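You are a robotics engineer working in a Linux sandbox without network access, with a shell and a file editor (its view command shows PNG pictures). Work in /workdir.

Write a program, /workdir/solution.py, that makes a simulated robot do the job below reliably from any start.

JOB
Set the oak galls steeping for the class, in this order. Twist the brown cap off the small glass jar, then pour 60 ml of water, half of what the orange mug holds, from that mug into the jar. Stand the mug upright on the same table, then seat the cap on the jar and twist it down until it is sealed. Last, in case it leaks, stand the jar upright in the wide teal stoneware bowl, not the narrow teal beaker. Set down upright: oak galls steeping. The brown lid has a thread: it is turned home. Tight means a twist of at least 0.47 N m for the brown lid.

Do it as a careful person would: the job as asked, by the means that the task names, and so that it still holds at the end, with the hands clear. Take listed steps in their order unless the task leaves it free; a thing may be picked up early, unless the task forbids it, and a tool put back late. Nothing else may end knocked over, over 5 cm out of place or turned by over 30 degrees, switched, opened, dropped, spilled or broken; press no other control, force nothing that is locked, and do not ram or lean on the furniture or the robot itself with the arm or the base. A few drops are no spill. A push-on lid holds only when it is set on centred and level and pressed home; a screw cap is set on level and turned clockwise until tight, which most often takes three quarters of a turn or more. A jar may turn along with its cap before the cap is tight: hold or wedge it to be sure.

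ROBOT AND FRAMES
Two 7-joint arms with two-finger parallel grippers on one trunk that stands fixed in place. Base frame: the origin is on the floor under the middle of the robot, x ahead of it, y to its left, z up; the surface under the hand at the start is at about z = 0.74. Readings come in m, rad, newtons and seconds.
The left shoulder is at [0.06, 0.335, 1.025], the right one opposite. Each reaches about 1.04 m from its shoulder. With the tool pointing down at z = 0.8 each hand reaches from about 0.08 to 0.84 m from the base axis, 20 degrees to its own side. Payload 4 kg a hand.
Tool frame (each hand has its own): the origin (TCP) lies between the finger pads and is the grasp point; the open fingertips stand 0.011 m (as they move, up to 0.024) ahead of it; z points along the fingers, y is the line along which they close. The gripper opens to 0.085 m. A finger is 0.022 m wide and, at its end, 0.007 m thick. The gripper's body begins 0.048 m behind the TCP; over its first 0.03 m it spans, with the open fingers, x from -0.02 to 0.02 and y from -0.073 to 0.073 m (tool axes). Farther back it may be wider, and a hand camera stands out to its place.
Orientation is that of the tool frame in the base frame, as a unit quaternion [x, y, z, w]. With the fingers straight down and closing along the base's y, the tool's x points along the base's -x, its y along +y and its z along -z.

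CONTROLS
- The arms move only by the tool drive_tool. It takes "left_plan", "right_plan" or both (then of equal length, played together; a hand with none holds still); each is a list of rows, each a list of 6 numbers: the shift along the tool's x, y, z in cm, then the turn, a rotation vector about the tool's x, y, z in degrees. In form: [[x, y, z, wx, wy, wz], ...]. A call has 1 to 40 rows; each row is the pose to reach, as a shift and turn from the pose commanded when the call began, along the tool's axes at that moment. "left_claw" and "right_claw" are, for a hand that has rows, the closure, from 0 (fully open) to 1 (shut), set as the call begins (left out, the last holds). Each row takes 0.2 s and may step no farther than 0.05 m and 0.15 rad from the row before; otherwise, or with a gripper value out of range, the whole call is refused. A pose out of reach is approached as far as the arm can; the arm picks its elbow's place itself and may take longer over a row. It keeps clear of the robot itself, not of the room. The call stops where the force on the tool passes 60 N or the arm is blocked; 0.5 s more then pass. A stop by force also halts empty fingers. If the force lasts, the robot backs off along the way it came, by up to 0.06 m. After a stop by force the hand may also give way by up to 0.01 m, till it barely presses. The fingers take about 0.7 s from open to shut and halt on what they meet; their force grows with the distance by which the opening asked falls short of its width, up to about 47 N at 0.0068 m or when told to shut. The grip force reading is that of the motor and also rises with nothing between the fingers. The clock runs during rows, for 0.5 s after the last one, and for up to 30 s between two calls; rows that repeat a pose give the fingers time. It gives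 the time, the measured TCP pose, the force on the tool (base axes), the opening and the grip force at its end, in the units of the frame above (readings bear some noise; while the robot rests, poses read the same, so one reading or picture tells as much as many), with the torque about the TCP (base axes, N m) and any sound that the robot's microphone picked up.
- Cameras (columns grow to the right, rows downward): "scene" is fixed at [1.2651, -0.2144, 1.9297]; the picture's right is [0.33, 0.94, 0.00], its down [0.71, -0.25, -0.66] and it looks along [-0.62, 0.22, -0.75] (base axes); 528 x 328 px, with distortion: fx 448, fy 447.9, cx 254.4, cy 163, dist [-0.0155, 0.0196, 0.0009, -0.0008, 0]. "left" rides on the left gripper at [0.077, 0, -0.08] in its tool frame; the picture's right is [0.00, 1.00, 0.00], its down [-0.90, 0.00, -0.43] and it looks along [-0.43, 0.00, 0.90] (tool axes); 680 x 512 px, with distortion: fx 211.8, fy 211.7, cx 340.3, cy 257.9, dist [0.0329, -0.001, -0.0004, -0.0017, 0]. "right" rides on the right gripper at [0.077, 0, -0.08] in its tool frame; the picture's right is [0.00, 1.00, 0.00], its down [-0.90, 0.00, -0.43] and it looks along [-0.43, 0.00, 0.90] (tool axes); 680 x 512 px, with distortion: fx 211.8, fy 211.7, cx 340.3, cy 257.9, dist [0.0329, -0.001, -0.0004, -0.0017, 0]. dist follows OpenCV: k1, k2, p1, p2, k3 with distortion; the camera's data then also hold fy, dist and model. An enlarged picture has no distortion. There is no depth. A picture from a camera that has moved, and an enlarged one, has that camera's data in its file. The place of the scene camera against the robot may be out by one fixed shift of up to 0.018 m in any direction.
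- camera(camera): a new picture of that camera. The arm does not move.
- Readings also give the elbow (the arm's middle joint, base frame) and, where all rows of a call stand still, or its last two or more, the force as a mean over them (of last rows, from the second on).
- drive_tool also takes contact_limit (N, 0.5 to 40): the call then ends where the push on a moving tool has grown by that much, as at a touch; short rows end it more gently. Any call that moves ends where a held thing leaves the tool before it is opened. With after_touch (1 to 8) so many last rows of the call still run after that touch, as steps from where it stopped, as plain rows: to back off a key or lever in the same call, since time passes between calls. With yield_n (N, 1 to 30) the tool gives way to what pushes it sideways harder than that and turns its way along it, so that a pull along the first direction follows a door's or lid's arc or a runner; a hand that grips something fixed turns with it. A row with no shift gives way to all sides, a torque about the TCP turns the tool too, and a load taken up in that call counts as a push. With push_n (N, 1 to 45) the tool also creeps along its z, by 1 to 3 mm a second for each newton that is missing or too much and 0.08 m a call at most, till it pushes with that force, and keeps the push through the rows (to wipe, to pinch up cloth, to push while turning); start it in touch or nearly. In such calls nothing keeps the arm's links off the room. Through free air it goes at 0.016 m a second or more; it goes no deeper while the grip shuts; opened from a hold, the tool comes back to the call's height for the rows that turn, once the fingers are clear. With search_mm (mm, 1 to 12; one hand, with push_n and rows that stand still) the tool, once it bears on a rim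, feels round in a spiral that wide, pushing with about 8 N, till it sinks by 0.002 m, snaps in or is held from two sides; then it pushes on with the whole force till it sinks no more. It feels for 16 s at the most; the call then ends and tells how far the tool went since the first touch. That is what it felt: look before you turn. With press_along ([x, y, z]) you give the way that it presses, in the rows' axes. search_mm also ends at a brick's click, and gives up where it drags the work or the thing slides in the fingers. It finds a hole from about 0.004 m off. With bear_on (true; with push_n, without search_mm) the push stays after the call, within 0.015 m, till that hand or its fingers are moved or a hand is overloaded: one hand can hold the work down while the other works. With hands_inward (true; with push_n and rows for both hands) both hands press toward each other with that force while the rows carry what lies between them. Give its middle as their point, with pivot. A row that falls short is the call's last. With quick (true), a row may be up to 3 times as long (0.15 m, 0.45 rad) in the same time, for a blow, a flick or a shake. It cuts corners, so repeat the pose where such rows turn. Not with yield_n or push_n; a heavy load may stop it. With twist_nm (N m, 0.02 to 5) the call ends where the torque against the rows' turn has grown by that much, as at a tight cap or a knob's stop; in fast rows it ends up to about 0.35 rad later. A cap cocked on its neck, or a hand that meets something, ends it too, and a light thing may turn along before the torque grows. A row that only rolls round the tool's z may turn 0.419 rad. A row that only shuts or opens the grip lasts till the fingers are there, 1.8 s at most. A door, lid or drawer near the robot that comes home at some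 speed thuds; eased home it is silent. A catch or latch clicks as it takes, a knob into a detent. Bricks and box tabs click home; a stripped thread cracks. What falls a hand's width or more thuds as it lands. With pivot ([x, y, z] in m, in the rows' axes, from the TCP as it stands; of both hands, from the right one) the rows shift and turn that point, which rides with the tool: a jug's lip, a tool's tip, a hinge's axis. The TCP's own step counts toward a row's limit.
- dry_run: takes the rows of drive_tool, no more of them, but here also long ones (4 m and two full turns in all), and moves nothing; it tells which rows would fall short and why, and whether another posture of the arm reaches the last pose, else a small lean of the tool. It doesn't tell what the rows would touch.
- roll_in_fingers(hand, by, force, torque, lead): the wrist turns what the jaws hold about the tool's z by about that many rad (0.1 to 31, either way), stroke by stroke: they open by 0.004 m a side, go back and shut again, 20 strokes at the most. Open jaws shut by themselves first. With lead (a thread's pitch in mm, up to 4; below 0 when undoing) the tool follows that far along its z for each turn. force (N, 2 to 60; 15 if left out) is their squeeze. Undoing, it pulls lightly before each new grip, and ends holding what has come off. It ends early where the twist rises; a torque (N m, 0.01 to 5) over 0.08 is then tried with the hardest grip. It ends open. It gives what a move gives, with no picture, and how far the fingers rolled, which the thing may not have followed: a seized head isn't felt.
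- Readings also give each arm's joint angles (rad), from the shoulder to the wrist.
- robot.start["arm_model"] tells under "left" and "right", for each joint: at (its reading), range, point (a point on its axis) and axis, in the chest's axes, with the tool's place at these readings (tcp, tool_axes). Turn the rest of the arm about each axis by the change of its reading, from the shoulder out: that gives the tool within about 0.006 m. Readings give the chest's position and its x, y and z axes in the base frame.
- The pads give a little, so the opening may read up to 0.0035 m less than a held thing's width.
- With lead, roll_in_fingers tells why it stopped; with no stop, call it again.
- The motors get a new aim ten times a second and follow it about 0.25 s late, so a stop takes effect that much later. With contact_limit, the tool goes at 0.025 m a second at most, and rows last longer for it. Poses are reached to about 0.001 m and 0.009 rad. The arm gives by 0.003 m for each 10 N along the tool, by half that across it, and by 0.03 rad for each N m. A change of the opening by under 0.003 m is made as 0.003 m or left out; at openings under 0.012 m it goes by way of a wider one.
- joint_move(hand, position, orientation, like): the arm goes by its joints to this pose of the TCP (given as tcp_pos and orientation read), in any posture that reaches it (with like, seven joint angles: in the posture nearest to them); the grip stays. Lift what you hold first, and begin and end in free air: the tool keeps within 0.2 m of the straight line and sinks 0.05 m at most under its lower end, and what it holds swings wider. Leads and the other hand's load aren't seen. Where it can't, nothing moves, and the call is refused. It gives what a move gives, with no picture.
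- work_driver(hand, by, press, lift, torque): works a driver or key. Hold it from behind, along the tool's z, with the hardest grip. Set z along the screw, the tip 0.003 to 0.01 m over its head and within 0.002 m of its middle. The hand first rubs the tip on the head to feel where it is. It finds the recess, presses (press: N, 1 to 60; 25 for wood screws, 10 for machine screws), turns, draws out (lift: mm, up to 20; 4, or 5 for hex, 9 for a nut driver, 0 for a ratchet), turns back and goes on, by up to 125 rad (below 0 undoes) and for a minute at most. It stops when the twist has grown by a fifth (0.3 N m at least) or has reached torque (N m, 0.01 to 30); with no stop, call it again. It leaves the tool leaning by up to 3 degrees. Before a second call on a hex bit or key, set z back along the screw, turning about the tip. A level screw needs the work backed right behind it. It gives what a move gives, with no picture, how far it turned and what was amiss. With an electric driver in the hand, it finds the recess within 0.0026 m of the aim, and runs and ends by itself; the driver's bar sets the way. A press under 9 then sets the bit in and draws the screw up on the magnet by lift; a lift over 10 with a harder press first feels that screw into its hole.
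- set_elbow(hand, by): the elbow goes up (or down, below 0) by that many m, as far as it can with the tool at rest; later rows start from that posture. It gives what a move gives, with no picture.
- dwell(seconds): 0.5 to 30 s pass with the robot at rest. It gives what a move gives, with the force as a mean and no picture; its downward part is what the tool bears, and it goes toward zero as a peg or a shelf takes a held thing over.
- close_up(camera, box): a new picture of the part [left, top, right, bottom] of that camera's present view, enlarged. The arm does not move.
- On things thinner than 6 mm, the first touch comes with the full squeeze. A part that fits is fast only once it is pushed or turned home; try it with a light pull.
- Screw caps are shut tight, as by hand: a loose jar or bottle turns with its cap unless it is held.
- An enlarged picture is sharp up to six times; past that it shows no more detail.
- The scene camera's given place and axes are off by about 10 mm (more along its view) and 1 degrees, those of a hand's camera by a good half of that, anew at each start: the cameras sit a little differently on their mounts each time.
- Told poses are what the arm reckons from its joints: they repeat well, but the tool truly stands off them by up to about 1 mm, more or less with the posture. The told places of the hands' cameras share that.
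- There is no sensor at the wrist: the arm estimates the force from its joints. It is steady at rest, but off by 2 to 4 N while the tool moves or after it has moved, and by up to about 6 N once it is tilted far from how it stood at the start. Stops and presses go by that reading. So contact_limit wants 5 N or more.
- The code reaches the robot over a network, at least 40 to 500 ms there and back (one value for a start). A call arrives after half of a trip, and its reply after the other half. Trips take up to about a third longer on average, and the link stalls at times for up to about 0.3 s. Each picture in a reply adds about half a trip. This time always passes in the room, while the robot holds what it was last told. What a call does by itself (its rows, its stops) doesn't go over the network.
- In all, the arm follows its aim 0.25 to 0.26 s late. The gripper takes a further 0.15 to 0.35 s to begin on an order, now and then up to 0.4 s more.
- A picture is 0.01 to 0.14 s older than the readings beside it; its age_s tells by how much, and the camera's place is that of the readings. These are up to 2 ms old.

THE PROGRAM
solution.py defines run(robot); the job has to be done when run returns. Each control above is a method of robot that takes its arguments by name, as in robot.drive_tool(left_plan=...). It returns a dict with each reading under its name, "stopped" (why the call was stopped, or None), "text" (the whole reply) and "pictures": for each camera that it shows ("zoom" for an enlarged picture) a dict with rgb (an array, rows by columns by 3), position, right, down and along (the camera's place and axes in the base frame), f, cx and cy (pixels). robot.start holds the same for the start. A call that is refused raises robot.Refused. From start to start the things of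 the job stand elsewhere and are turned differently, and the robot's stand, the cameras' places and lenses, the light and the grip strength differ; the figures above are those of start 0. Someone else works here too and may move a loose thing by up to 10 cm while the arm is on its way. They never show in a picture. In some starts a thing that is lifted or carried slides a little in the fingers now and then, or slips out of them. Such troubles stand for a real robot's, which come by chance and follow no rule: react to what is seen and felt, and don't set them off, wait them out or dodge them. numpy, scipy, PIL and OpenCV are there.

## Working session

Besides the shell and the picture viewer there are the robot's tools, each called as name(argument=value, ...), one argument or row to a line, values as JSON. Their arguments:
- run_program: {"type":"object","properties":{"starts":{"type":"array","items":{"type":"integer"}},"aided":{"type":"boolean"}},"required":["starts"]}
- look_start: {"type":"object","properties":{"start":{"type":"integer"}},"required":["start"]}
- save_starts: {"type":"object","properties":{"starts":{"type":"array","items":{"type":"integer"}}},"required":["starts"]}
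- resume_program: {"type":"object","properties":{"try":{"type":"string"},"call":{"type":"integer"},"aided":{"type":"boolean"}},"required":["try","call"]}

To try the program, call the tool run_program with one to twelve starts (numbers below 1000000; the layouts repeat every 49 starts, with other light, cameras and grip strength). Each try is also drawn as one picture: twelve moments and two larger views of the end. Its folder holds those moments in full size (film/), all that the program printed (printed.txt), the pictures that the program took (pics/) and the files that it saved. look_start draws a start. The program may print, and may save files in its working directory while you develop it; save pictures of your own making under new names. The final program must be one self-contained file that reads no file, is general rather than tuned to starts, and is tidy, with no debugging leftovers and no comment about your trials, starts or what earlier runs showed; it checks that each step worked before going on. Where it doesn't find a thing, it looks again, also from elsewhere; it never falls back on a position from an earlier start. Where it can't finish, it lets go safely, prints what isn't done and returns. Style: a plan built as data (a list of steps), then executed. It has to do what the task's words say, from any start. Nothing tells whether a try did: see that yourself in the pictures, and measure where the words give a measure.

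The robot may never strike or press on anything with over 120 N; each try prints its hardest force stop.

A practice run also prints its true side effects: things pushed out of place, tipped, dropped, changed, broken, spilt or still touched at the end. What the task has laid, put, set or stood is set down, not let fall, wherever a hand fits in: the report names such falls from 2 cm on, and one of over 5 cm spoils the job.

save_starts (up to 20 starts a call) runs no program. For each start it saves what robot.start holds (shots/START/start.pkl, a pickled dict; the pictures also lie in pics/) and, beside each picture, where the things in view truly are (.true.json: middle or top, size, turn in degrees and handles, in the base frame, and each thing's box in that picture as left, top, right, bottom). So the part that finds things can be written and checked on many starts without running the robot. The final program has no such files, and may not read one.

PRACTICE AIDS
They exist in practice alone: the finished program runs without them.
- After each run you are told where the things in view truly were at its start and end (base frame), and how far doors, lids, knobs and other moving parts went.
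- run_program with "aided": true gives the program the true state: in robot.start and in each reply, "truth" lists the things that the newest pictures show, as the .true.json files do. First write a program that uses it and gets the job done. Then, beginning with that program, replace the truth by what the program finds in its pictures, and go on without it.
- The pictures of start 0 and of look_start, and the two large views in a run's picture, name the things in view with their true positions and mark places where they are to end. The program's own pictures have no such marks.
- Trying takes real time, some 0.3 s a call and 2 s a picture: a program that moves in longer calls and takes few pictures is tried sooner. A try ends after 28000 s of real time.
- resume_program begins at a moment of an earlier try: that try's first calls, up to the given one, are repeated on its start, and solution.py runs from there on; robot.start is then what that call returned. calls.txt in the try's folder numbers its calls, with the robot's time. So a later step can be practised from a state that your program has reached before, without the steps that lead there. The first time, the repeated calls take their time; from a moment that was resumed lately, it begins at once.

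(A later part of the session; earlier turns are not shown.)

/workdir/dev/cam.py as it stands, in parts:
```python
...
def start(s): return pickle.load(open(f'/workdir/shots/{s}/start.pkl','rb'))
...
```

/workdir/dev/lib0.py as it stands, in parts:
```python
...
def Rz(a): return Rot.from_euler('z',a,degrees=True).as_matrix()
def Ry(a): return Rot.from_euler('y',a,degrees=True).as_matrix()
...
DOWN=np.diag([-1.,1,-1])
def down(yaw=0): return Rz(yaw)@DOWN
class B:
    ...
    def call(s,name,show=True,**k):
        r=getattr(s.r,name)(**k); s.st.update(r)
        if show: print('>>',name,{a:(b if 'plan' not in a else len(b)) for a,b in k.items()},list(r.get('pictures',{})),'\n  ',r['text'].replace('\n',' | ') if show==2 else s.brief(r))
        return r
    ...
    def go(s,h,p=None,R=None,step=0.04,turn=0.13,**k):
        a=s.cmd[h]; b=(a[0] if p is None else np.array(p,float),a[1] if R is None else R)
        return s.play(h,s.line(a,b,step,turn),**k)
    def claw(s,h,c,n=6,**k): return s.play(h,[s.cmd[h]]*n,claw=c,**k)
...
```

```bash
cd /workdir; ls runs/004_start0 runs/004_start0/pics; cut -c1-900 runs/004_start0/printed.txt | sed -n 2,75p | sed 's/chest position.*chest axes[^|]*//'
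```

```text
runs/004_start0:
calls.txt
film
film.png
pics
printed.txt
solution.py

runs/004_start0/pics:
000_left.json
000_left.png
000_right.json
000_right.png
000_scene.json
000_scene.png
002_left.json
002_left.png
003_zoom.json
003_zoom.png
007_right.json
007_right.png
008_zoom.json
008_zoom.png
011_right.json
011_right.png
012_zoom.json
012_zoom.png
>> drive_tool {'left_plan': 6} [] 
   time: 1.8 | left_tcp_pos: [0.402, 0.1279, 0.9489] | left_orientation: [-0.2, 0.98, 0.0, -0.001] | left_contact_force: [0.9, 0.4, 0.7] | left_moment: [0.05, 0.01, -0.05] | left_grip_width: 0.0851 | left_finger_force: 0.2 | left_joint angles: [0.206, 0.353, -0.429, 1.801, 0.168, 1.026, 2.039] | left_elbow: [0.2011, 0.3071, 1.4211] | right_tcp_pos: [0.429, -0.1655, 1.1017] | right_orientation: [0.0, 1.0, 0.0, 0.001] | right_contact_force: [0.5, 1.4, 0.3] | right_moment: [-0.2, 0.12, 0.07] | right_grip_width: 0.0851 | right_finger_force: 0.0 | right_joint angles: [-0.157, 0.304, -0.799, 1.414, 0.216, 1.511, 2.512] | right_elbow: [0.1789, -0.3561, 1.428] | left joints allow a turn about the tool's z of: [2.094, -6.283] | 
>> camera {'camera': 'left'} ['left'] 
   taken
>> close_up {'camera': 'left', 'box': [270, 130, 410, 270]} ['zoom'] 
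   3.70 times; it has an f, cx and cy of its own
>> drive_tool {'left_plan': 5} [] 
   l:[0.3994, 0.3003, 1.0007] F[0.0, -1.7, -0.8] M[0.29, -0.03, -0.04] w0.0851 g0.1 r:[0.429, -0.1652, 1.1018] F[0.6, 1.0, 0.0] M[-0.06, 0.09, 0.04] w0.0851 g0.1 t3.8 stop=None
>> drive_tool {'right_plan': 7} [] 
   l:[0.3995, 0.2999, 1.0004] F[0.0, -1.8, -0.6] M[0.28, -0.05, -0.02] w0.0851 g0.1 r:[0.3084, -0.0218, 0.9512] F[0.0, 1.1, -0.8] M[0.16, -0.07, 0.0] w0.0851 g0.0 t6.5 stop=None
>> camera {'camera': 'right'} ['right'] 
   l:None FNone MNone wNone gNone r:None FNone MNone wNone gNone tNone stop=None
>> close_up {'camera': 'scene', 'box': [130, 60, 290, 200]} ['zoom'] 
   l:None FNone MNone wNone gNone r:None FNone MNone wNone gNone tNone stop=None
>> drive_tool {'right_plan': 3} [] 
   time: 8.0 | left_tcp_pos: [0.3995, 0.2999, 1.0003] | left_orientation: [-0.001, 1.0, 0.002, 0.001] | left_contact_force: [0.1, -1.8, -0.5] | left_moment: [0.29, -0.03, -0.02] | left_grip_width: 0.0851 | left_finger_force: 0.1 | left_joint angles: [-0.281, 0.155, -0.422, 1.862, 0.073, 1.138, 2.971] | left_elbow: [0.1181, 0.3529, 1.441] | right_tcp_pos: [0.3083, -0.0214, 0.8412] | right_orientation: [0.0, 1.0, 0.0, 0.0] | right_contact_force: [-0.4, 1.4, -0.2] | right_moment: [0.04, 0.1, 0.01] | right_grip_width: 0.0851 | right_finger_force: 0.2 | right_joint angles: [0.424, 0.6, -0.668, 1.953, 0.525, 0.77, 1.745] | right_elbow: [0.2759, -0.2401, 1.374] | right joints allow a turn about the tool's z of: [6.109, -1.92] | 
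>> drive_tool {'right_plan': 6, 'right_claw': 1} [] 
   time: 11.1 | left_tcp_pos: [0.3995, 0.2999, 1.0004] | left_orientation: [-0.001, 1.0, 0.001, 0.001] | left_contact_force: [0.0, -1.8, -0.4] | left_mean force: [0.03, -1.79, -0.48] | left_moment: [0.29, -0.04, -0.02] | left_grip_width: 0.0851 | left_finger_force: 0.0 | left_joint angles: [-0.281, 0.155, -0.422, 1.862, 0.073, 1.136, 2.972] | left_elbow: [0.1181, 0.3529, 1.441] | right_tcp_pos: [0.3085, -0.0217, 0.8408] | right_orientation: [0.0, 1.0, 0.0, 0.0] | right_contact_force: [0.7, 2.2, 2.7] | right_mean force: [0.96, 2.66, 0.31] | right_moment: [-0.15, 0.25, 0.01] | right_grip_width: 0.0593 | right_finger_force: 46.8 | right_joint angles: [0.422, 0.599, -0.667, 1.955, 0.527, 0.766, 1.745] | right_elbow: [0.2759, -0.2401, 1.374] | right joints allow a turn about the tool's z of: [6.109, -1.92] | 
>> camera {'camera': 'right'} ['right'] 
   l:None FNone MNone wNone gNone r:None FNone MNone wNone gNone tNone stop=None
>> close_up {'camera': 'scene', 'box': [150, 80, 270, 200]} ['zoom'] 
   l:None FNone MNone wNone gNone r:None FNone MNone wNone gNone tNone stop=None
>> drive_tool {'right_plan': 3} [] 
   l:[0.3995, 0.2999, 1.0003] F[0.1, -1.8, -0.5] M[0.29, -0.02, -0.01] w0.0851 g0.1 r:[0.3091, -0.0217, 0.8502] F[-0.9, 0.7, -3.3] M[0.1, -0.08, -0.13] w0.0593 g46.7 t12.6 stop=None
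>> dwell {'seconds': 0.5} [] 
   l:[0.3995, 0.2999, 1.0003] F[0.0, -1.8, -0.5] M[0.29, -0.03, -0.02] w0.0851 g0.1 r:[0.3091, -0.0215, 0.8497] F[-0.9, 0.7, -3.4] M[0.11, -0.09, -0.14] w0.0593 g46.9 t13.7 stop=None
>> dwell {'seconds': 0.5} [] 
   l:[0.3995, 0.2999, 1.0003] F[0.0, -1.8, -0.5] M[0.28, -0.04, -0.02] w0.0851 g0.2 r:[0.3091, -0.0215, 0.8498] F[-0.9, 0.7, -3.4] M[0.12, -0.1, -0.14] w0.0593 g46.2 t14.7 stop=None
>> dwell {'seconds': 0.5} [] 
   l:[0.3995, 0.2999, 1.0003] F[0.0, -1.8, -0.5] M[0.29, -0.03, -0.02] w0.0851 g0.1 r:[0.3091, -0.0215, 0.8498] F[-0.9, 0.7, -3.4] M[0.09, -0.1, -0.13] w0.0593 g46.7 t15.8 stop=None
>> dwell {'seconds': 1} [] 
   l:[0.3995, 0.2999, 1.0003] F[0.1, -1.9, -0.5] M[0.31, -0.02, -0.02] w0.0851 g0.2 r:[0.3091, -0.0215, 0.8498] F[-0.8, 0.6, -3.3] M[0.14, -0.08, -0.12] w0.0593 g46.7 t17.4 stop=None
>> dwell {'seconds': 1} [] 
   l:[0.3995, 0.2999, 1.0003] F[0.0, -1.8, -0.5] M[0.29, -0.03, -0.01] w0.0851 g0.1 r:[0.3091, -0.0215, 0.8498] F[-0.8, 0.6, -3.3] M[0.11, -0.09, -0.15] w0.0593 g46.8 t19.0 stop=None
>> dwell {'seconds': 1} [] 
   l:[0.3995, 0.2999, 1.0003] F[0.0, -1.8, -0.5] M[0.29, -0.03, -0.02] w0.0851 g0.0 r:[0.3091, -0.0215, 0.8498] F[-0.9, 0.7, -3.3] M[0.13, -0.08, -0.14] w0.0593 g46.2 t20.6 stop=None
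>> dwell {'seconds': 3} [] 
   l:[0.3995, 0.2999, 1.0003] F[0.1, -1.8, -0.5] M[0.29, -0.03, -0.03] w0.0851 g0.0 r:[0.3091, -0.0215, 0.8498] F[-0.8, 0.6, -3.3] M[0.12, -0.07, -0.15] w0.0593 g46.4 t24.2 stop=None
>> dwell {'seconds': 3} [] 
   l:[0.3995, 0.2999, 1.0003] F[0.1, -1.8, -0.5] M[0.3, -0.03, -0.02] w0.0851 g0.1 r:[0.3091, -0.0215, 0.8498] F[-0.8, 0.6, -3.3] M[0.12, -0.09, -0.15] w0.0593 g46.5 t27.8 stop=None
>> dwell {'seconds': 3} [] 
   l:[0.3995, 0.2999, 1.0003] F[0.1, -1.8, -0.5] M[0.29, -0.03, -0.03] w0.0851 g0.0 r:[0.3091, -0.0215, 0.8498] F[-0.8, 0.7, -3.3] M[0.12, -0.08, -0.13] w0.0593 g46.6 t31.4 stop=None
>> dwell {'seconds': 10} [] 
   time: 42.0 | left_tcp_pos: [0.3995, 0.2999, 1.0003] | left_orientation: [-0.001, 1.0, 0.001, 0.001] | left_contact_force: [0.1, -1.9, -0.5] | left_mean force: [0.06, -1.86, -0.47] | left_moment: [0.3, -0.03, -0.02] | left_grip_width: 0.0851 | left_finger_force: 0.2 | left_joint angles: [-0.281, 0.155, -0.422, 1.862, 0.073, 1.136, 2.972] | left_elbow: [0.1181, 0.3529, 1.441] | right_tcp_pos: [0.3091, -0.0215, 0.8498] | right_orientation: [0.0, 1.0, 0.0, 0.0] | right_contact_force: [-0.8, 0.5, -3.2] | right_mean force: [-0.82, 0.61, -3.26] | right_moment: [0.14, -0.08, -0.14] | right_grip_width: 0.0593 | right_finger_force: 46.8 | right_joint angles: [0.41, 0.585, -0.682, 1.943, 0.511, 0.792, 1.761] | right_elbow: [0.273, -0.2448, 1.378] | 
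>> dwell {'seconds': 10} [] 
   time: 52.5 | left_tcp_pos: [0.3995, 0.2999, 1.0003] | left_orientation: [-0.001, 1.0, 0.001, 0.001] | left_contact_force: [0.1, -1.9, -0.4] | left_mean force: [0.09, -1.87, -0.43] | left_moment: [0.3, -0.02, -0.03] | left_grip_width: 0.0851 | left_finger_force: 0.2 | left_joint angles: [-0.281, 0.155, -0.422, 1.862, 0.073, 1.138, 2.972] | left_elbow: [0.1181, 0.3529, 1.441] | right_tcp_pos: [0.3091, -0.0215, 0.8498] | right_orientation: [0.0, 1.0, 0.0, 0.0] | right_contact_force: [-0.8, 0.5, -3.3] | right_mean force: [-0.82, 0.52, -3.26] | right_moment: [0.14, -0.11, -0.13] | right_grip_width: 0.0593 | right_finger_force: 46.3 | right_joint angles: [0.41, 0.585, -0.682, 1.943, 0.511, 0.792, 1.761] | right_elbow: [0.273, -0.2448, 1.378] | 
>> dwell {'seconds': 10} [] 
   time: 63.1 | left_tcp_pos: [0.3995, 0.2999, 1.0003] | left_orientation: [-0.001, 1.0, 0.001, 0.001] | left_contact_force: [0.1, -1.8, -0.4] | left_mean force: [0.08, -1.85, -0.45] | left_moment: [0.3, -0.02, -0.02] | left_grip_width: 0.0851 | left_finger_force: 0.0 | left_joint angles: [-0.281, 0.155, -0.422, 1.862, 0.073, 1.136, 2.972] | left_elbow: [0.1181, 0.3529, 1.441] | right_tcp_pos: [0.3091, -0.0215, 0.8498] | right_orientation: [0.0, 1.0, 0.0, 0.0] | right_contact_force: [-0.8, 0.5, -3.1] | right_mean force: [-0.82, 0.54, -3.19] | right_moment: [0.15, -0.07, -0.15] | right_grip_width: 0.0593 | right_finger_force: 47.0 | right_joint angles: [0.41, 0.585, -0.682, 1.943, 0.511, 0.792, 1.761] | right_elbow: [0.273, -0.2448, 1.378] | 
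>> drive_tool {'left_plan': 5} [] 
   l:[0.4002, 0.2496, 1.0004] F[-0.6, 0.9, -1.5] M[-0.09, -0.11, 0.08] w0.0851 g0.1 r:[0.3091, -0.0216, 0.8498] F[-0.5, 0.9, -3.2] M[0.11, -0.03, -0.08] w0.0593 g46.7 t64.7 stop=None
>> dwell {'seconds': 3} [] 
   l:[0.4001, 0.2499, 1.0004] F[-0.6, 1.1, -1.5] M[-0.1, -0.12, 0.08] w0.0851 g0.2 r:[0.3091, -0.0215, 0.8498] F[-0.4, 1.1, -3.2] M[0.08, -0.03, -0.08] w0.0593 g46.7 t68.3 stop=None
>> dwell {'seconds': 3} [] 
   l:[0.4001, 0.2499, 1.0004] F[-0.5, 1.1, -1.5] M[-0.11, -0.11, 0.08] w0.0851 g0.0 r:[0.3091, -0.0215, 0.8498] F[-0.3, 1.1, -3.2] M[0.07, -0.02, -0.06] w0.0593 g46.7 t71.9 stop=None
>> drive_tool {'right_plan': 4, 'contact_limit': 6} [] 
   time: 73.4 | left_tcp_pos: [0.4001, 0.2499, 1.0004] | left_orientation: [-0.256, 0.967, 0.002, 0.0] | left_contact_force: [-0.6, 1.0, -1.5] | left_moment: [-0.1, -0.13, 0.07] | left_grip_width: 0.0851 | left_finger_force: 0.1 | left_joint angles: [-0.117, 0.178, -0.407, 1.836, 0.08, 1.147, 2.306] | left_elbow: [0.131, 0.344, 1.439] | right_tcp_pos: [0.3089, -0.0214, 0.841] | right_orientation: [0.0, 1.0, 0.0, 0.0] | right_contact_force: [0.5, 0.3, -1.8] | right_moment: [0.23, 0.04, 0.09] | right_grip_width: 0.0593 | right_finger_force: 47.2 | right_joint angles: [0.422, 0.6, -0.668, 1.953, 0.527, 0.768, 1.745] | right_elbow: [0.277, -0.2399, 1.3739] | right joints allow a turn about the tool's z of: [6.109, -1.92] | | stopped in row 4 (right hand): the force on the tool changed 
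>> drive_tool {'right_plan': 6, 'right_claw': 0} [] 
   l:[0.4001, 0.2499, 1.0004] F[-0.6, 0.9, -1.5] M[-0.09, -0.12, 0.08] w0.0851 g0.0 r:[0.3089, -0.0213, 0.841] F[0.3, 0.3, 0.8] M[0.23, -0.05, 0.11] w0.0851 g0.0 t75.8 stop=None
>> drive_tool {'right_plan': 3} [] 
   l:[0.4002, 0.2499, 1.0004] F[-0.3, 0.5, -1.3] M[-0.03, -0.09, 0.04] w0.0851 g0.1 r:[0.3093, -0.0221, 0.9501] F[0.5, 0.7, -1.9] M[0.21, 0.05, -0.2] w0.0851 g0.1 t77.0 stop=None
[{'name': 'oak gall jar', 'centre': [0.31, -0.022, 0.789], 'size': [0.07, 0.07, 0.098], 'yaw': -60.0, 'tilt': 0, 'foot_top_z': [0.74, 0.838]}, {'name': 'mug', 'centre': [0.402, 0.128, 0.787], 'size': [0.116, 0.078, 0.095], 'yaw': 113.0, 'tilt': 0, 'foot_top_z': [0.74, 0.835], 'handles': [[0.381, 0.178, 0.795]]}, {'name': 'far class table', 'top': [0.85, 0.225, 0.74], 'size': [1.1, 1.23], 'yaw': 180.0}, {'name': 'stoneware bowl', 'centre': [0.525, -0.185, 0.786], 'size': [0.14, 0.133, 0.091], 'yaw': -90.0, 'tilt': 0, 'foot_top_z': [0.74, 0.831]}, {'name': 'brown lid', 'centre': [0.31, -0.022, 0.834], 'size': [0.06, 0.059, 0.015], 'yaw': -60.0, 'tilt': 0, 'foot_top_z': [0.826, 0.841]}, {'name': 'yarn ball', 'centre': [0.325, 0.48, 0.78], 'size': [0.133, 0.09, 0.08], 'yaw': -100.0, 'tilt': 0, 'foot_top_z': [0.74, 0.82]}, {'name': 'yarn ball', 'centre': [0.66, 0.242, 0.78], 'size': [0.133, 0
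```

```bash
cd /workdir; cat > dev/mp.py <<'E'
import sys,cv2,numpy as np
# mp.py ncols height files...
n=int(sys.argv[1]); H=int(sys.argv[2]); ims=[]
for f in sys.argv[3:]:
    im=cv2.imread(f); im=cv2.resize(im,(int(im.shape[1]*H/im.shape[0]),H),interpolation=cv2.INTER_AREA if H<im.shape[0] else cv2.INTER_CUBIC)
    cv2.putText(im,f.split('/')[-1][:-4],(5,16),0,0.5,(0,255,255),1); ims.append(im)
rows=[np.hstack(ims[i:i+n]) for i in range(0,len(ims),n)]
W=max(r.shape[1] for r in rows)
cv2.imwrite('/workdir/dev/m.png',np.vstack([np.pad(r,((0,0),(0,W-r.shape[1]),(0,0))) for r in rows]))
E
cd runs/004_start0/pics; python3 ../../../dev/mp.py 3 480 002_left.png 003_zoom.png 008_zoom.png 007_right.png 011_right.png 012_zoom.png; cat 003_zoom.json; python3 -c "
import cv2
for f in ('003','008','012'): print(cv2.imread(f+'_zoom.png').shape)"
```

```text
{"position": [0.3321, 0.0983, 1.0297], "right": [-0.3921, 0.9199, -0.0002], "down": [0.8308, 0.3542, 0.4293], "along": [0.395, 0.1681, -0.9032], "f": 784.6, "cx": 340.6, "cy": 468.2, "age_s": 0.023}(513, 680, 3)
(328, 528, 3)
(328, 528, 3)
```

View /workdir/dev/m.png

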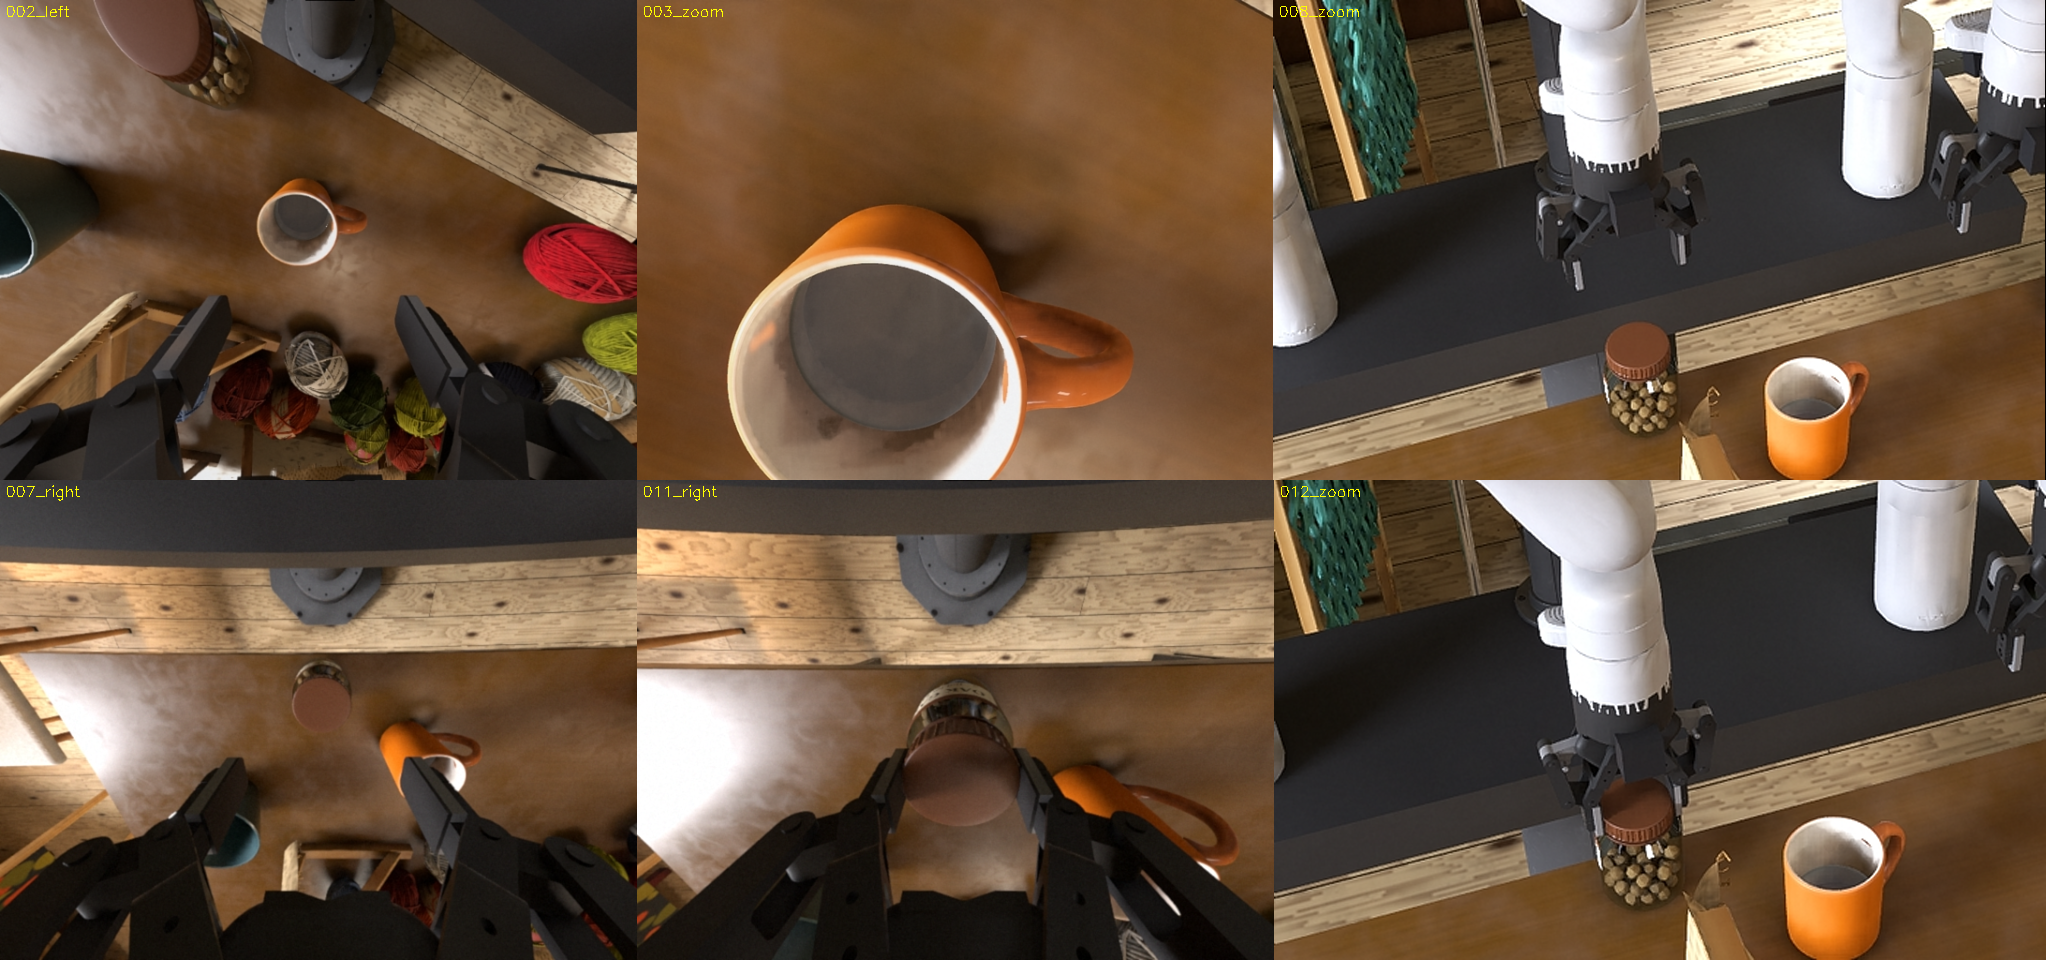

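```bash
cd /workdir/dev; cat > kin.py <<'E'
import numpy as np
from scipy.spatial.transform import Rotation as Rot
from lib0 import Rz,Ry,Rx,down,DOWN
def axang(a,t):
    K=np.array([[0,-a[2],a[1]],[a[2],0,-a[0]],[-a[1],a[0],0]]); return np.eye(3)+np.sin(t)*K+(1-np.cos(t))*K@K
class Arm:
    def __init__(s,st,h):
        m=st['arm_model'][h]; s.at=np.array(m['at']); s.lo,s.hi=np.array(m['range']).T
        o=np.array(st['chest position']); s.pt=np.array(m['point'])+o; s.ax=np.array(m['axis']); s.ax/=np.linalg.norm(s.ax,axis=1)[:,None]
        s.tcp=np.array(m['tcp'])+o; s.R=np.array(m['tool_axes']).T
    def fk(s,q):
        R=np.eye(3); t=np.zeros(3); P=[];A=[]
        for i in range(7):
            p=R@s.pt[i]+t; a=R@s.ax[i]; P.append(p);A.append(a)
            M=axang(a,q[i]-s.at[i]); R=M@R; t=M@(t-p)+p
        return R@s.tcp+t,R@s.R,np.array(P),np.array(A)
    def ik(s,p,R,q,it=60,k=0.1):
        q=np.array(q,float); mid=(s.lo+s.hi)/2; half=(s.hi-s.lo)/2
        for _ in range(it):
            x,Q,P,A=s.fk(q); e=np.r_[p-x,0.3*Rot.from_matrix(R@Q.T).as_rotvec()]
            J=np.vstack([np.cross(A,x-P).T,0.3*A.T]); Ji=J.T@np.linalg.inv(J@J.T+1e-4*np.eye(6))
            u=(q-mid)/half; g=-k*u**7*3
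            dq=Ji@e+(np.eye(7)-Ji@J)@g
            dq*=min(1,0.3/max(1e-9,abs(dq).max())); q=np.clip(q+dq,s.lo,s.hi)
        x,Q,P,A=s.fk(q)
        return q,np.linalg.norm(np.r_[p-x,0.3*Rot.from_matrix(R@Q.T).as_rotvec()]),P
def side(az,pitch,under=True):
    # fingers point along azimuth az, pitched down; camera underneath
    R=Rz(az)@Ry(-(90-pitch))@DOWN
    return R if under else R@Rz(180)
if __name__=='__main__':
    from cam import start
    st=start(0); np.set_printoptions(precision=2,suppress=True,linewidth=200)
    a=Arm(st,'right'); print(side(90,25))
    for P0 in ([0.35,0.0],[0.45,0.0],[0.45,0.15],[0.35,0.15],[0.45,-0.15]):
        for az in (0,20,45,70,90,110):
            # follow path from tool-down
            for branch in (0,-360):
                q=a.at.copy(); ok=0
                for t in np.linspace(0,1,12): q,e,P=a.ik(a.tcp+(np.r_[P0,0.95]-a.tcp)*t,down((az+branch)*t),q,8)
                for t in np.linspace(0,1,12): q,e,P=a.ik(np.r_[P0,0.95-0.16*t],side(az,90-65*t),q,8)
                q,e,P=a.ik(np.r_[P0,0.79],side(az,25),q)
                print(P0,az,branch,'%.3f'%e,q,'elbow',P[3])
E
python3 kin.py
```

```text
[[-0.   -1.    0.  ]
 [-0.42  0.    0.91]
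 [-0.91  0.   -0.42]]
[0.35, 0.0] 0 0 0.000 [ 1.5   1.05 -0.05  2.2   1.66  1.18 -0.12] elbow [0.09 0.03 1.23]
[0.35, 0.0] 0 -360 0.000 [ 2.28  1.45  1.06  2.23 -2.47 -0.05 -2.48] elbow [-0.21 -0.01  1.07]
[0.35, 0.0] 20 0 0.000 [ 1.47  1.14  0.01  2.48  2.17  1.38 -0.45] elbow [0.11 0.05 1.2 ]
[0.35, 0.0] 20 -360 0.000 [ 2.38  1.85  1.31  2.51 -2.68  0.71 -2.31] elbow [-0.22 -0.04  0.9 ]
[0.35, 0.0] 45 0 0.104 [ 1.75  1.74  0.98  2.53  2.99  1.8  -1.4 ] elbow [-0.01  0.08  0.95]
[0.35, 0.0] 45 -360 0.061 [ 0.07  2.07 -1.17  2.53 -2.93  2.04  1.67] elbow [ 0.43 -0.31  0.83]
[0.35, 0.0] 70 0 0.010 [-0.57  2.02 -1.29  2.53  2.9   1.    2.21] elbow [ 0.38 -0.54  0.85]
[0.35, 0.0] 70 -360 0.019 [ 0.1   1.25 -0.28  2.53 -2.43  1.38  0.7 ] elbow [ 0.46 -0.3   1.16]
[0.35, 0.0] 90 0 0.000 [-0.63  1.66 -1.16  2.29  2.54  0.24  2.47] elbow [ 0.39 -0.58  0.99]
[0.35, 0.0] 90 -360 0.000 [-0.09  1.12 -0.33  2.3  -1.86  0.89  0.36] elbow [ 0.44 -0.37  1.21]
[0.35, 0.0] 110 0 0.233 [-0.56  2.2  -1.86  1.99  1.41  1.14  3.05] elbow [ 0.34 -0.53  0.78]
[0.35, 0.0] 110 -360 0.000 [-0.22  1.17 -0.55  1.99 -1.03  0.69 -0.32] elbow [ 0.44 -0.42  1.19]
[0.45, 0.0] 0 0 0.000 [ 1.24  1.05 -0.02  2.15  1.92  1.16 -0.05] elbow [0.18 0.01 1.23]
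[0.45, 0.0] 0 -360 0.000 [ 2.06  1.59  1.22  2.17 -2.47  0.22 -2.4 ] elbow [-0.13  0.05  1.01]
[0.45, 0.0] 20 0 0.000 [ 1.05  1.1  -0.03  2.39  2.48  1.42 -0.21] elbow [ 0.25 -0.01  1.22]
[0.45, 0.0] 20 -360 0.000 [ 2.01  1.9   1.41  2.42 -2.8   0.95 -2.13] elbow [-0.1   0.03  0.88]
[0.45, 0.0] 45 0 0.047 [-0.24  1.8  -1.17  2.47  3.05  1.49  1.55] elbow [ 0.46 -0.44  0.93]
[0.45, 0.0] 45 -360 0.000 [ 0.69  1.15  0.11  2.5  -2.97  1.65 -0.02] elbow [ 0.36 -0.09  1.2 ]
[0.45, 0.0] 70 0 0.000 [-0.63  1.85 -1.34  2.26  2.68  0.62  2.3 ] elbow [ 0.38 -0.58  0.91]
[0.45, 0.0] 70 -360 0.000 [ 0.15  1.07 -0.09  2.29 -2.22  1.19  0.25] elbow [ 0.43 -0.28  1.23]
[0.45, 0.0] 90 0 0.164 [-0.66  1.98 -1.58  1.98  1.53  0.66  3.05] elbow [ 0.36 -0.58  0.86]
[0.45, 0.0] 90 -360 0.000 [-0.24  1.15 -0.51  1.99 -1.48  0.67 -0.09] elbow [ 0.43 -0.43  1.2 ]
[0.45, 0.0] 110 0 0.278 [-0.38  2.2  -2.19  1.66  1.4   1.39  3.05] elbow [ 0.37 -0.47  0.78]
[0.45, 0.0] 110 -360 0.000 [-0.14  1.18 -0.45  1.65 -0.88  0.94 -0.58] elbow [ 0.44 -0.39  1.19]
[0.45, 0.15] 0 0 0.000 [1.39 1.11 0.07 1.66 1.57 1.03 0.42] elbow [0.13 0.04 1.21]
[0.45, 0.15] 0 -360 0.211 [ 2.04  2.03  1.85  1.69 -1.43  0.88 -3.05] elbow [-0.1   0.01  0.83]
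[0.45, 0.15] 20 0 0.000 [ 1.21  1.06 -0.06  1.96  2.19  1.1   0.14] elbow [0.19 0.01 1.23]
[0.45, 0.15] 20 -360 0.000 [ 2.05  1.68  1.36  1.99 -2.52  0.42 -2.28] elbow [-0.12  0.05  0.97]
[0.45, 0.15] 45 0 0.000 [ 0.54  1.19 -0.59  2.15  2.92  1.33  0.55] elbow [ 0.4  -0.14  1.19]
[0.45, 0.15] 45 -360 0.000 [ 1.83  1.73  1.36  2.2  -2.96  1.18 -1.67] elbow [-0.04  0.07  0.95]
[0.45, 0.15] 70 0 0.000 [-0.17  1.87 -1.43  2.07  2.81  0.81  2.08] elbow [ 0.46 -0.41  0.91]
[0.45, 0.15] 70 -360 0.000 [ 0.78  1.05  0.19  2.1  -2.54  1.23 -0.15] elbow [ 0.33 -0.08  1.23]
[0.45, 0.15] 90 0 0.000 [-0.21  1.58 -1.19  1.83  2.42  0.09  2.38] elbow [ 0.47 -0.43  1.03]
[0.45, 0.15] 90 -360 0.000 [ 0.16  1.15 -0.46  1.84 -1.85  0.68 -0.07] elbow [ 0.44 -0.27  1.2 ]
[0.45, 0.15] 110 0 0.275 [-0.06  2.16 -2.13  1.48  1.46  1.15  3.05] elbow [ 0.41 -0.37  0.79]
[0.45, 0.15] 110 -360 0.000 [ 0.14  1.23 -0.49  1.49 -1.03  0.82 -0.69] elbow [ 0.45 -0.28  1.17]
[0.35, 0.15] 0 0 0.000 [1.57 1.1  0.03 1.7  1.42 1.13 0.38] elbow [0.07 0.04 1.22]
[0.35, 0.15] 0 -360 0.249 [ 2.23  2.14  1.99  1.73 -1.38  1.14 -3.05] elbow [-0.14 -0.04  0.79]
[0.35, 0.15] 20 0 0.000 [ 1.48  1.05 -0.03  2.03  1.97  1.14  0.08] elbow [0.1  0.03 1.23]
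[0.35, 0.15] 20 -360 0.000 [ 2.28  1.58  1.24  2.06 -2.46  0.2  -2.37] elbow [-0.21 -0.01  1.02]
[0.35, 0.15] 45 0 0.000 [ 1.11  1.09 -0.19  2.3   2.7   1.42  0.05] elbow [0.23 0.   1.22]
[0.35, 0.15] 45 -360 0.000 [ 2.17  1.87  1.42  2.33 -2.89  1.07 -1.96] elbow [-0.16  0.01  0.9 ]
[0.35, 0.15] 70 0 0.000 [-0.02  1.89 -1.36  2.3   3.01  1.15  1.85] elbow [ 0.46 -0.35  0.9 ]
[0.35, 0.15] 70 -360 0.000 [ 1.01  1.08  0.22  2.33 -2.77  1.45 -0.1 ] elbow [ 0.26 -0.02  1.22]
[0.35, 0.15] 90 0 0.000 [-0.2   1.79 -1.35  2.11  2.61  0.51  2.31] elbow [ 0.46 -0.42  0.94]
[0.35, 0.15] 90 -360 0.000 [ 0.51  1.06 -0.12  2.13 -2.19  1.07  0.1 ] elbow [ 0.38 -0.16  1.23]
[0.35, 0.15] 110 0 0.193 [-0.19  2.05 -1.74  1.81  1.5   0.8   3.05] elbow [ 0.43 -0.42  0.84]
[0.35, 0.15] 110 -360 0.000 [ 0.1   1.21 -0.63  1.82 -1.28  0.58 -0.34] elbow [ 0.45 -0.3   1.18]
[0.45, -0.15] 0 0 0.014 [ 1.09  1.2   0.08  2.53  2.27  1.43 -0.57] elbow [0.25 0.01 1.18]
[0.45, -0.15] 0 -360 0.035 [ 1.96  1.92  1.31  2.53 -2.76  0.87 -2.26] elbow [-0.08  0.04  0.87]
[0.45, -0.15] 20 0 0.118 [ 1.37  1.76  0.96  2.53  2.96  1.79 -1.44] elbow [0.15 0.07 0.94]
[0.45, -0.15] 20 -360 0.054 [-0.32  2.1  -1.17  2.53 -2.89  2.04  1.69] elbow [ 0.4  -0.45  0.82]
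[0.45, -0.15] 45 0 0.033 [-1.    2.04 -1.26  2.53  2.94  1.04  2.19] elbow [ 0.26 -0.65  0.84]
[0.45, -0.15] 45 -360 0.038 [-0.37  1.3  -0.33  2.53 -2.45  1.39  0.8 ] elbow [ 0.44 -0.48  1.14]
[0.45, -0.15] 70 0 0.000 [-1.04  1.58 -1.09  2.25  2.52  0.09  2.5 ] elbow [ 0.27 -0.7   1.03]
[0.45, -0.15] 70 -360 0.000 [-0.53  1.11 -0.32  2.27 -1.72  0.86  0.27] elbow [ 0.38 -0.52  1.21]
[0.45, -0.15] 90 0 0.243 [-0.96  2.2  -1.94  1.97  1.38  1.24  3.05] elbow [ 0.25 -0.62  0.78]
[0.45, -0.15] 90 -360 0.000 [-0.54  1.12 -0.4   1.96 -1.04  0.85 -0.29] elbow [ 0.38 -0.53  1.21]
[0.45, -0.15] 110 0 0.296 [-0.61  2.2  -2.4   1.7   1.33  1.73  3.05] elbow [ 0.33 -0.54  0.78]
[0.45, -0.15] 110 -360 0.000 [-0.42  1.16 -0.39  1.64 -0.65  1.12 -0.56] elbow [ 0.41 -0.49  1.19]
```

```bash
cd /workdir; cat >> dev/lib0.py <<'E'
def side(az,pitch): return Rz(az)@Ry(-(90-pitch))@DOWN
def quat(R): return [float(a) for a in Rot.from_matrix(R).as_quat()]
def jm(b,h,p,R,like=None,**k):
    a=dict(hand=h,position=[float(x) for x in p],orientation=quat(R))
    if like is not None: a['like']=[float(x) for x in like]
    r=b.call('joint_move',**a,**k); b.cmd[h]=(np.array(p,float),R); print('   q',r[h+'_joint angles']); return r
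def T(b,*names):
    print('   truth',[(t['name'],t['centre'],t['yaw'],t['tilt'],{k:v for k,v in t.items() if k not in('name','centre','yaw','tilt','size','foot_top_z','handles')}) for t in b.st['truth'] if any(n in t['name'] for n in names)])
E
cat > dev/e2.py <<'E'
def run(robot):
    b=B(robot)
    jar=np.array([0.309,-0.022,0]); S=np.array([0.37,-0.03,0])
    b.go('left',[0.40,0.25,1.05],down(0),show=0)
    b.go('right',jar+[0,0,0.95],down(0),show=0)
    b.go('right',jar+[0,0,0.842],down(0),step=0.02,show=0)
    b.claw('right',1)
    b.go('right',jar+[0,0,0.857],down(0),step=0.005,show=0)
    b.go('right',S+[0,0,0.857],down(0),step=0.02,show=0)
    b.go('right',S+[0,0,0.837],down(0),step=0.005,contact_limit=6)
    b.claw('right',0,show=0)
    b.go('right',S+[0,0,1.0],down(0),show=0)
    R=side(90,25); ax=R[:,2]; G=S+[0,0,0.792]-0.004*ax
    jm(b,'right',G-0.06*ax+[0,0,0.15],R,like=[-0.09,1.12,-0.33,2.3,-1.86,0.89,0.36],show=2)
    b.go('right',G-0.06*ax,R,step=0.03,show=2)
    b.call('camera',camera='right',show=0)
    b.go('right',G,R,step=0.015,contact_limit=8)
    b.claw('right',1)
    b.call('camera',camera='right',show=0)
    b.go('left',S+[0,0.05,1.0],down(0),show=0)
    b.call('camera',camera='left',show=0)
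    b.go('left',S+[0,0,0.90],down(0),show=2)
    b.go('left',S+[0,0,0.842],down(0),step=0.015,contact_limit=8)
    b.call('close_up',camera='scene',box=[130,100,270,220],show=0)
    print(robot.dry_run(left_plan=[[0,0,0,0,0,-a] for a in range(20,340,20)])['text'])
    b.claw('left',1)
    T(b,'jar','lid')
    z=0.842
    for yaw in list(range(5,30,5))+list(range(30,331,20)):
        b.go('left',S+[0,0,0.842+0.003*yaw/360],down(yaw),turn=0.1)
        print(yaw,b.st['left_joint angles']); T(b,'jar','lid')
        if yaw==90: b.call('close_up',camera='scene',box=[130,100,270,220],show=0)
    b.call('close_up',camera='scene',box=[130,100,270,220],show=0)
E
cat dev/lib0.py dev/e2.py > solution.py
```

```text
(no output)
```

run_program(
  starts=[0],
  aided=true,
)

```text
start 0: the program ran to its end; ended at 67 s after 45 calls; force stops 0; side effects: gall jar is still touched; gall jar/cap is still touched; picture: runs/005_start0/film.png
truly, at the start (base frame, m): oak gall jar middle [0.309, -0.022, 0.789], turned -60.0 degrees; mug middle [0.402, 0.128, 0.787], turned 113.0 degrees; far class table top [0.85, 0.225, 0.74], turned 180.0 degrees; stoneware bowl middle [0.525, -0.185, 0.786], turned -90.0 degrees; brown lid middle [0.309, -0.022, 0.834], turned -60.0 degrees
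truly, at the end (base frame, m): oak gall jar middle [0.37, -0.031, 0.789], turned -59.0 degrees; mug middle [0.402, 0.128, 0.787], turned 113.0 degrees; far class table top [0.85, 0.225, 0.74], turned 180.0 degrees; stoneware bowl middle [0.525, -0.185, 0.786], turned -90.0 degrees; brown lid middle [0.37, -0.031, 0.837], turned -90.0 degrees; yarn ball middle [0.66, 0.242, 0.78], turned -120.0 degrees; yarn ball middle [0.78, 0.136, 0.78], turned 160.0 degrees
21, 0.656, 0.548, 1.689, -0.405, 0.923, -1.025]
   truth [('oak gall jar', [0.37, -0.031, 0.789], -59.0, 0, {}), ('brown lid', [0.37, -0.031, 0.836], 150.0, 0, {})]
>> drive_tool {'left_plan': 4} [] 
   l:[0.3704, -0.0306, 0.8529] F[-0.3, -0.4, 16.0] M[0.53, 0.23, -0.04] w0.0593 g46.9 r:[0.3699, -0.0342, 0.7936] F[-0.1, 0.6, 0.0] M[-0.19, -0.33, 0.09] w0.0695 g46.4 t59.6 stop=None
230 [1.272, 0.679, 0.658, 1.695, -0.494, 0.951, -1.293]
   truth [('oak gall jar', [0.37, -0.031, 0.789], -59.0, 0, {}), ('brown lid', [0.37, -0.031, 0.836], 170.0, 0, {})]
>> drive_tool {'left_plan': 4} [] 
   l:[0.3703, -0.0306, 0.8531] F[-0.6, 1.8, 15.8] M[-0.12, 0.36, -0.08] w0.0593 g46.3 r:[0.3699, -0.0342, 0.7936] F[1.8, 0.4, -1.7] M[0.54, -0.11, 0.18] w0.0695 g46.3 t61.0 stop=None
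250 [1.319, 0.702, 0.744, 1.695, -0.557, 0.979, -1.583]
   truth [('oak gall jar', [0.37, -0.031, 0.789], -59.0, 0, {}), ('brown lid', [0.37, -0.031, 0.837], -170.0, 0, {})]
>> drive_tool {'left_plan': 4} [] 
   l:[0.3701, -0.0305, 0.8535] F[-1.6, 1.1, 18.4] M[0.01, 0.11, -0.09] w0.0593 g46.2 r:[0.3698, -0.0343, 0.7936] F[2.3, -0.4, -1.0] M[0.37, 0.22, 0.45] w0.0695 g46.5 t62.4 stop=None
270 [1.365, 0.726, 0.827, 1.7, -0.623, 1.007, -1.874]
   truth [('oak gall jar', [0.37, -0.031, 0.789], -59.0, 0, {}), ('brown lid', [0.37, -0.031, 0.837], -150.0, 0, {})]
>> drive_tool {'left_plan': 4} [] 
   l:[0.3704, -0.0304, 0.8535] F[-3.3, 2.2, 18.2] M[-0.3, 0.22, 0.01] w0.0593 g46.3 r:[0.3699, -0.0343, 0.7936] F[2.9, -1.4, -0.5] M[0.34, 0.16, 0.27] w0.0695 g46.5 t63.8 stop=None
290 [1.403, 0.754, 0.909, 1.703, -0.686, 1.04, -2.169]
   truth [('oak gall jar', [0.37, -0.031, 0.789], -59.0, 0, {}), ('brown lid', [0.371, -0.031, 0.837], -130.0, 0, {})]
>> drive_tool {'left_plan': 4} [] 
   l:[0.37, -0.0307, 0.8535] F[-3.2, 2.7, 17.6] M[-0.15, 0.18, 0.02] w0.0593 g46.7 r:[0.37, -0.0343, 0.7935] F[1.5, 0.7, -1.1] M[0.48, 0.12, 0.24] w0.0695 g46.2 t65.2 stop=None
310 [1.45, 0.796, 1.007, 1.707, -0.761, 1.087, -2.454]
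   truth [('oak gall jar', [0.37, -0.031, 0.789], -59.0, 0, {}), ('brown lid', [0.37, -0.031, 0.837], -111.0, 0, {})]
>> drive_tool {'left_plan': 4} [] 
   l:[0.3697, -0.031, 0.8535] F[-1.1, 1.7, 16.4] M[-0.22, 0.22, -0.01] w0.0593 g46.2 r:[0.3699, -0.0343, 0.7936] F[2.1, 0.9, -1.3] M[0.5, 0.06, 0.14] w0.0695 g46.3 t66.6 stop=None
330 [1.491, 0.833, 1.086, 1.71, -0.817, 1.124, -2.763]
   truth [('oak gall jar', [0.37, -0.031, 0.789], -59.0, 0, {}), ('brown lid', [0.37, -0.031, 0.837], -90.0, 0, {})]
```

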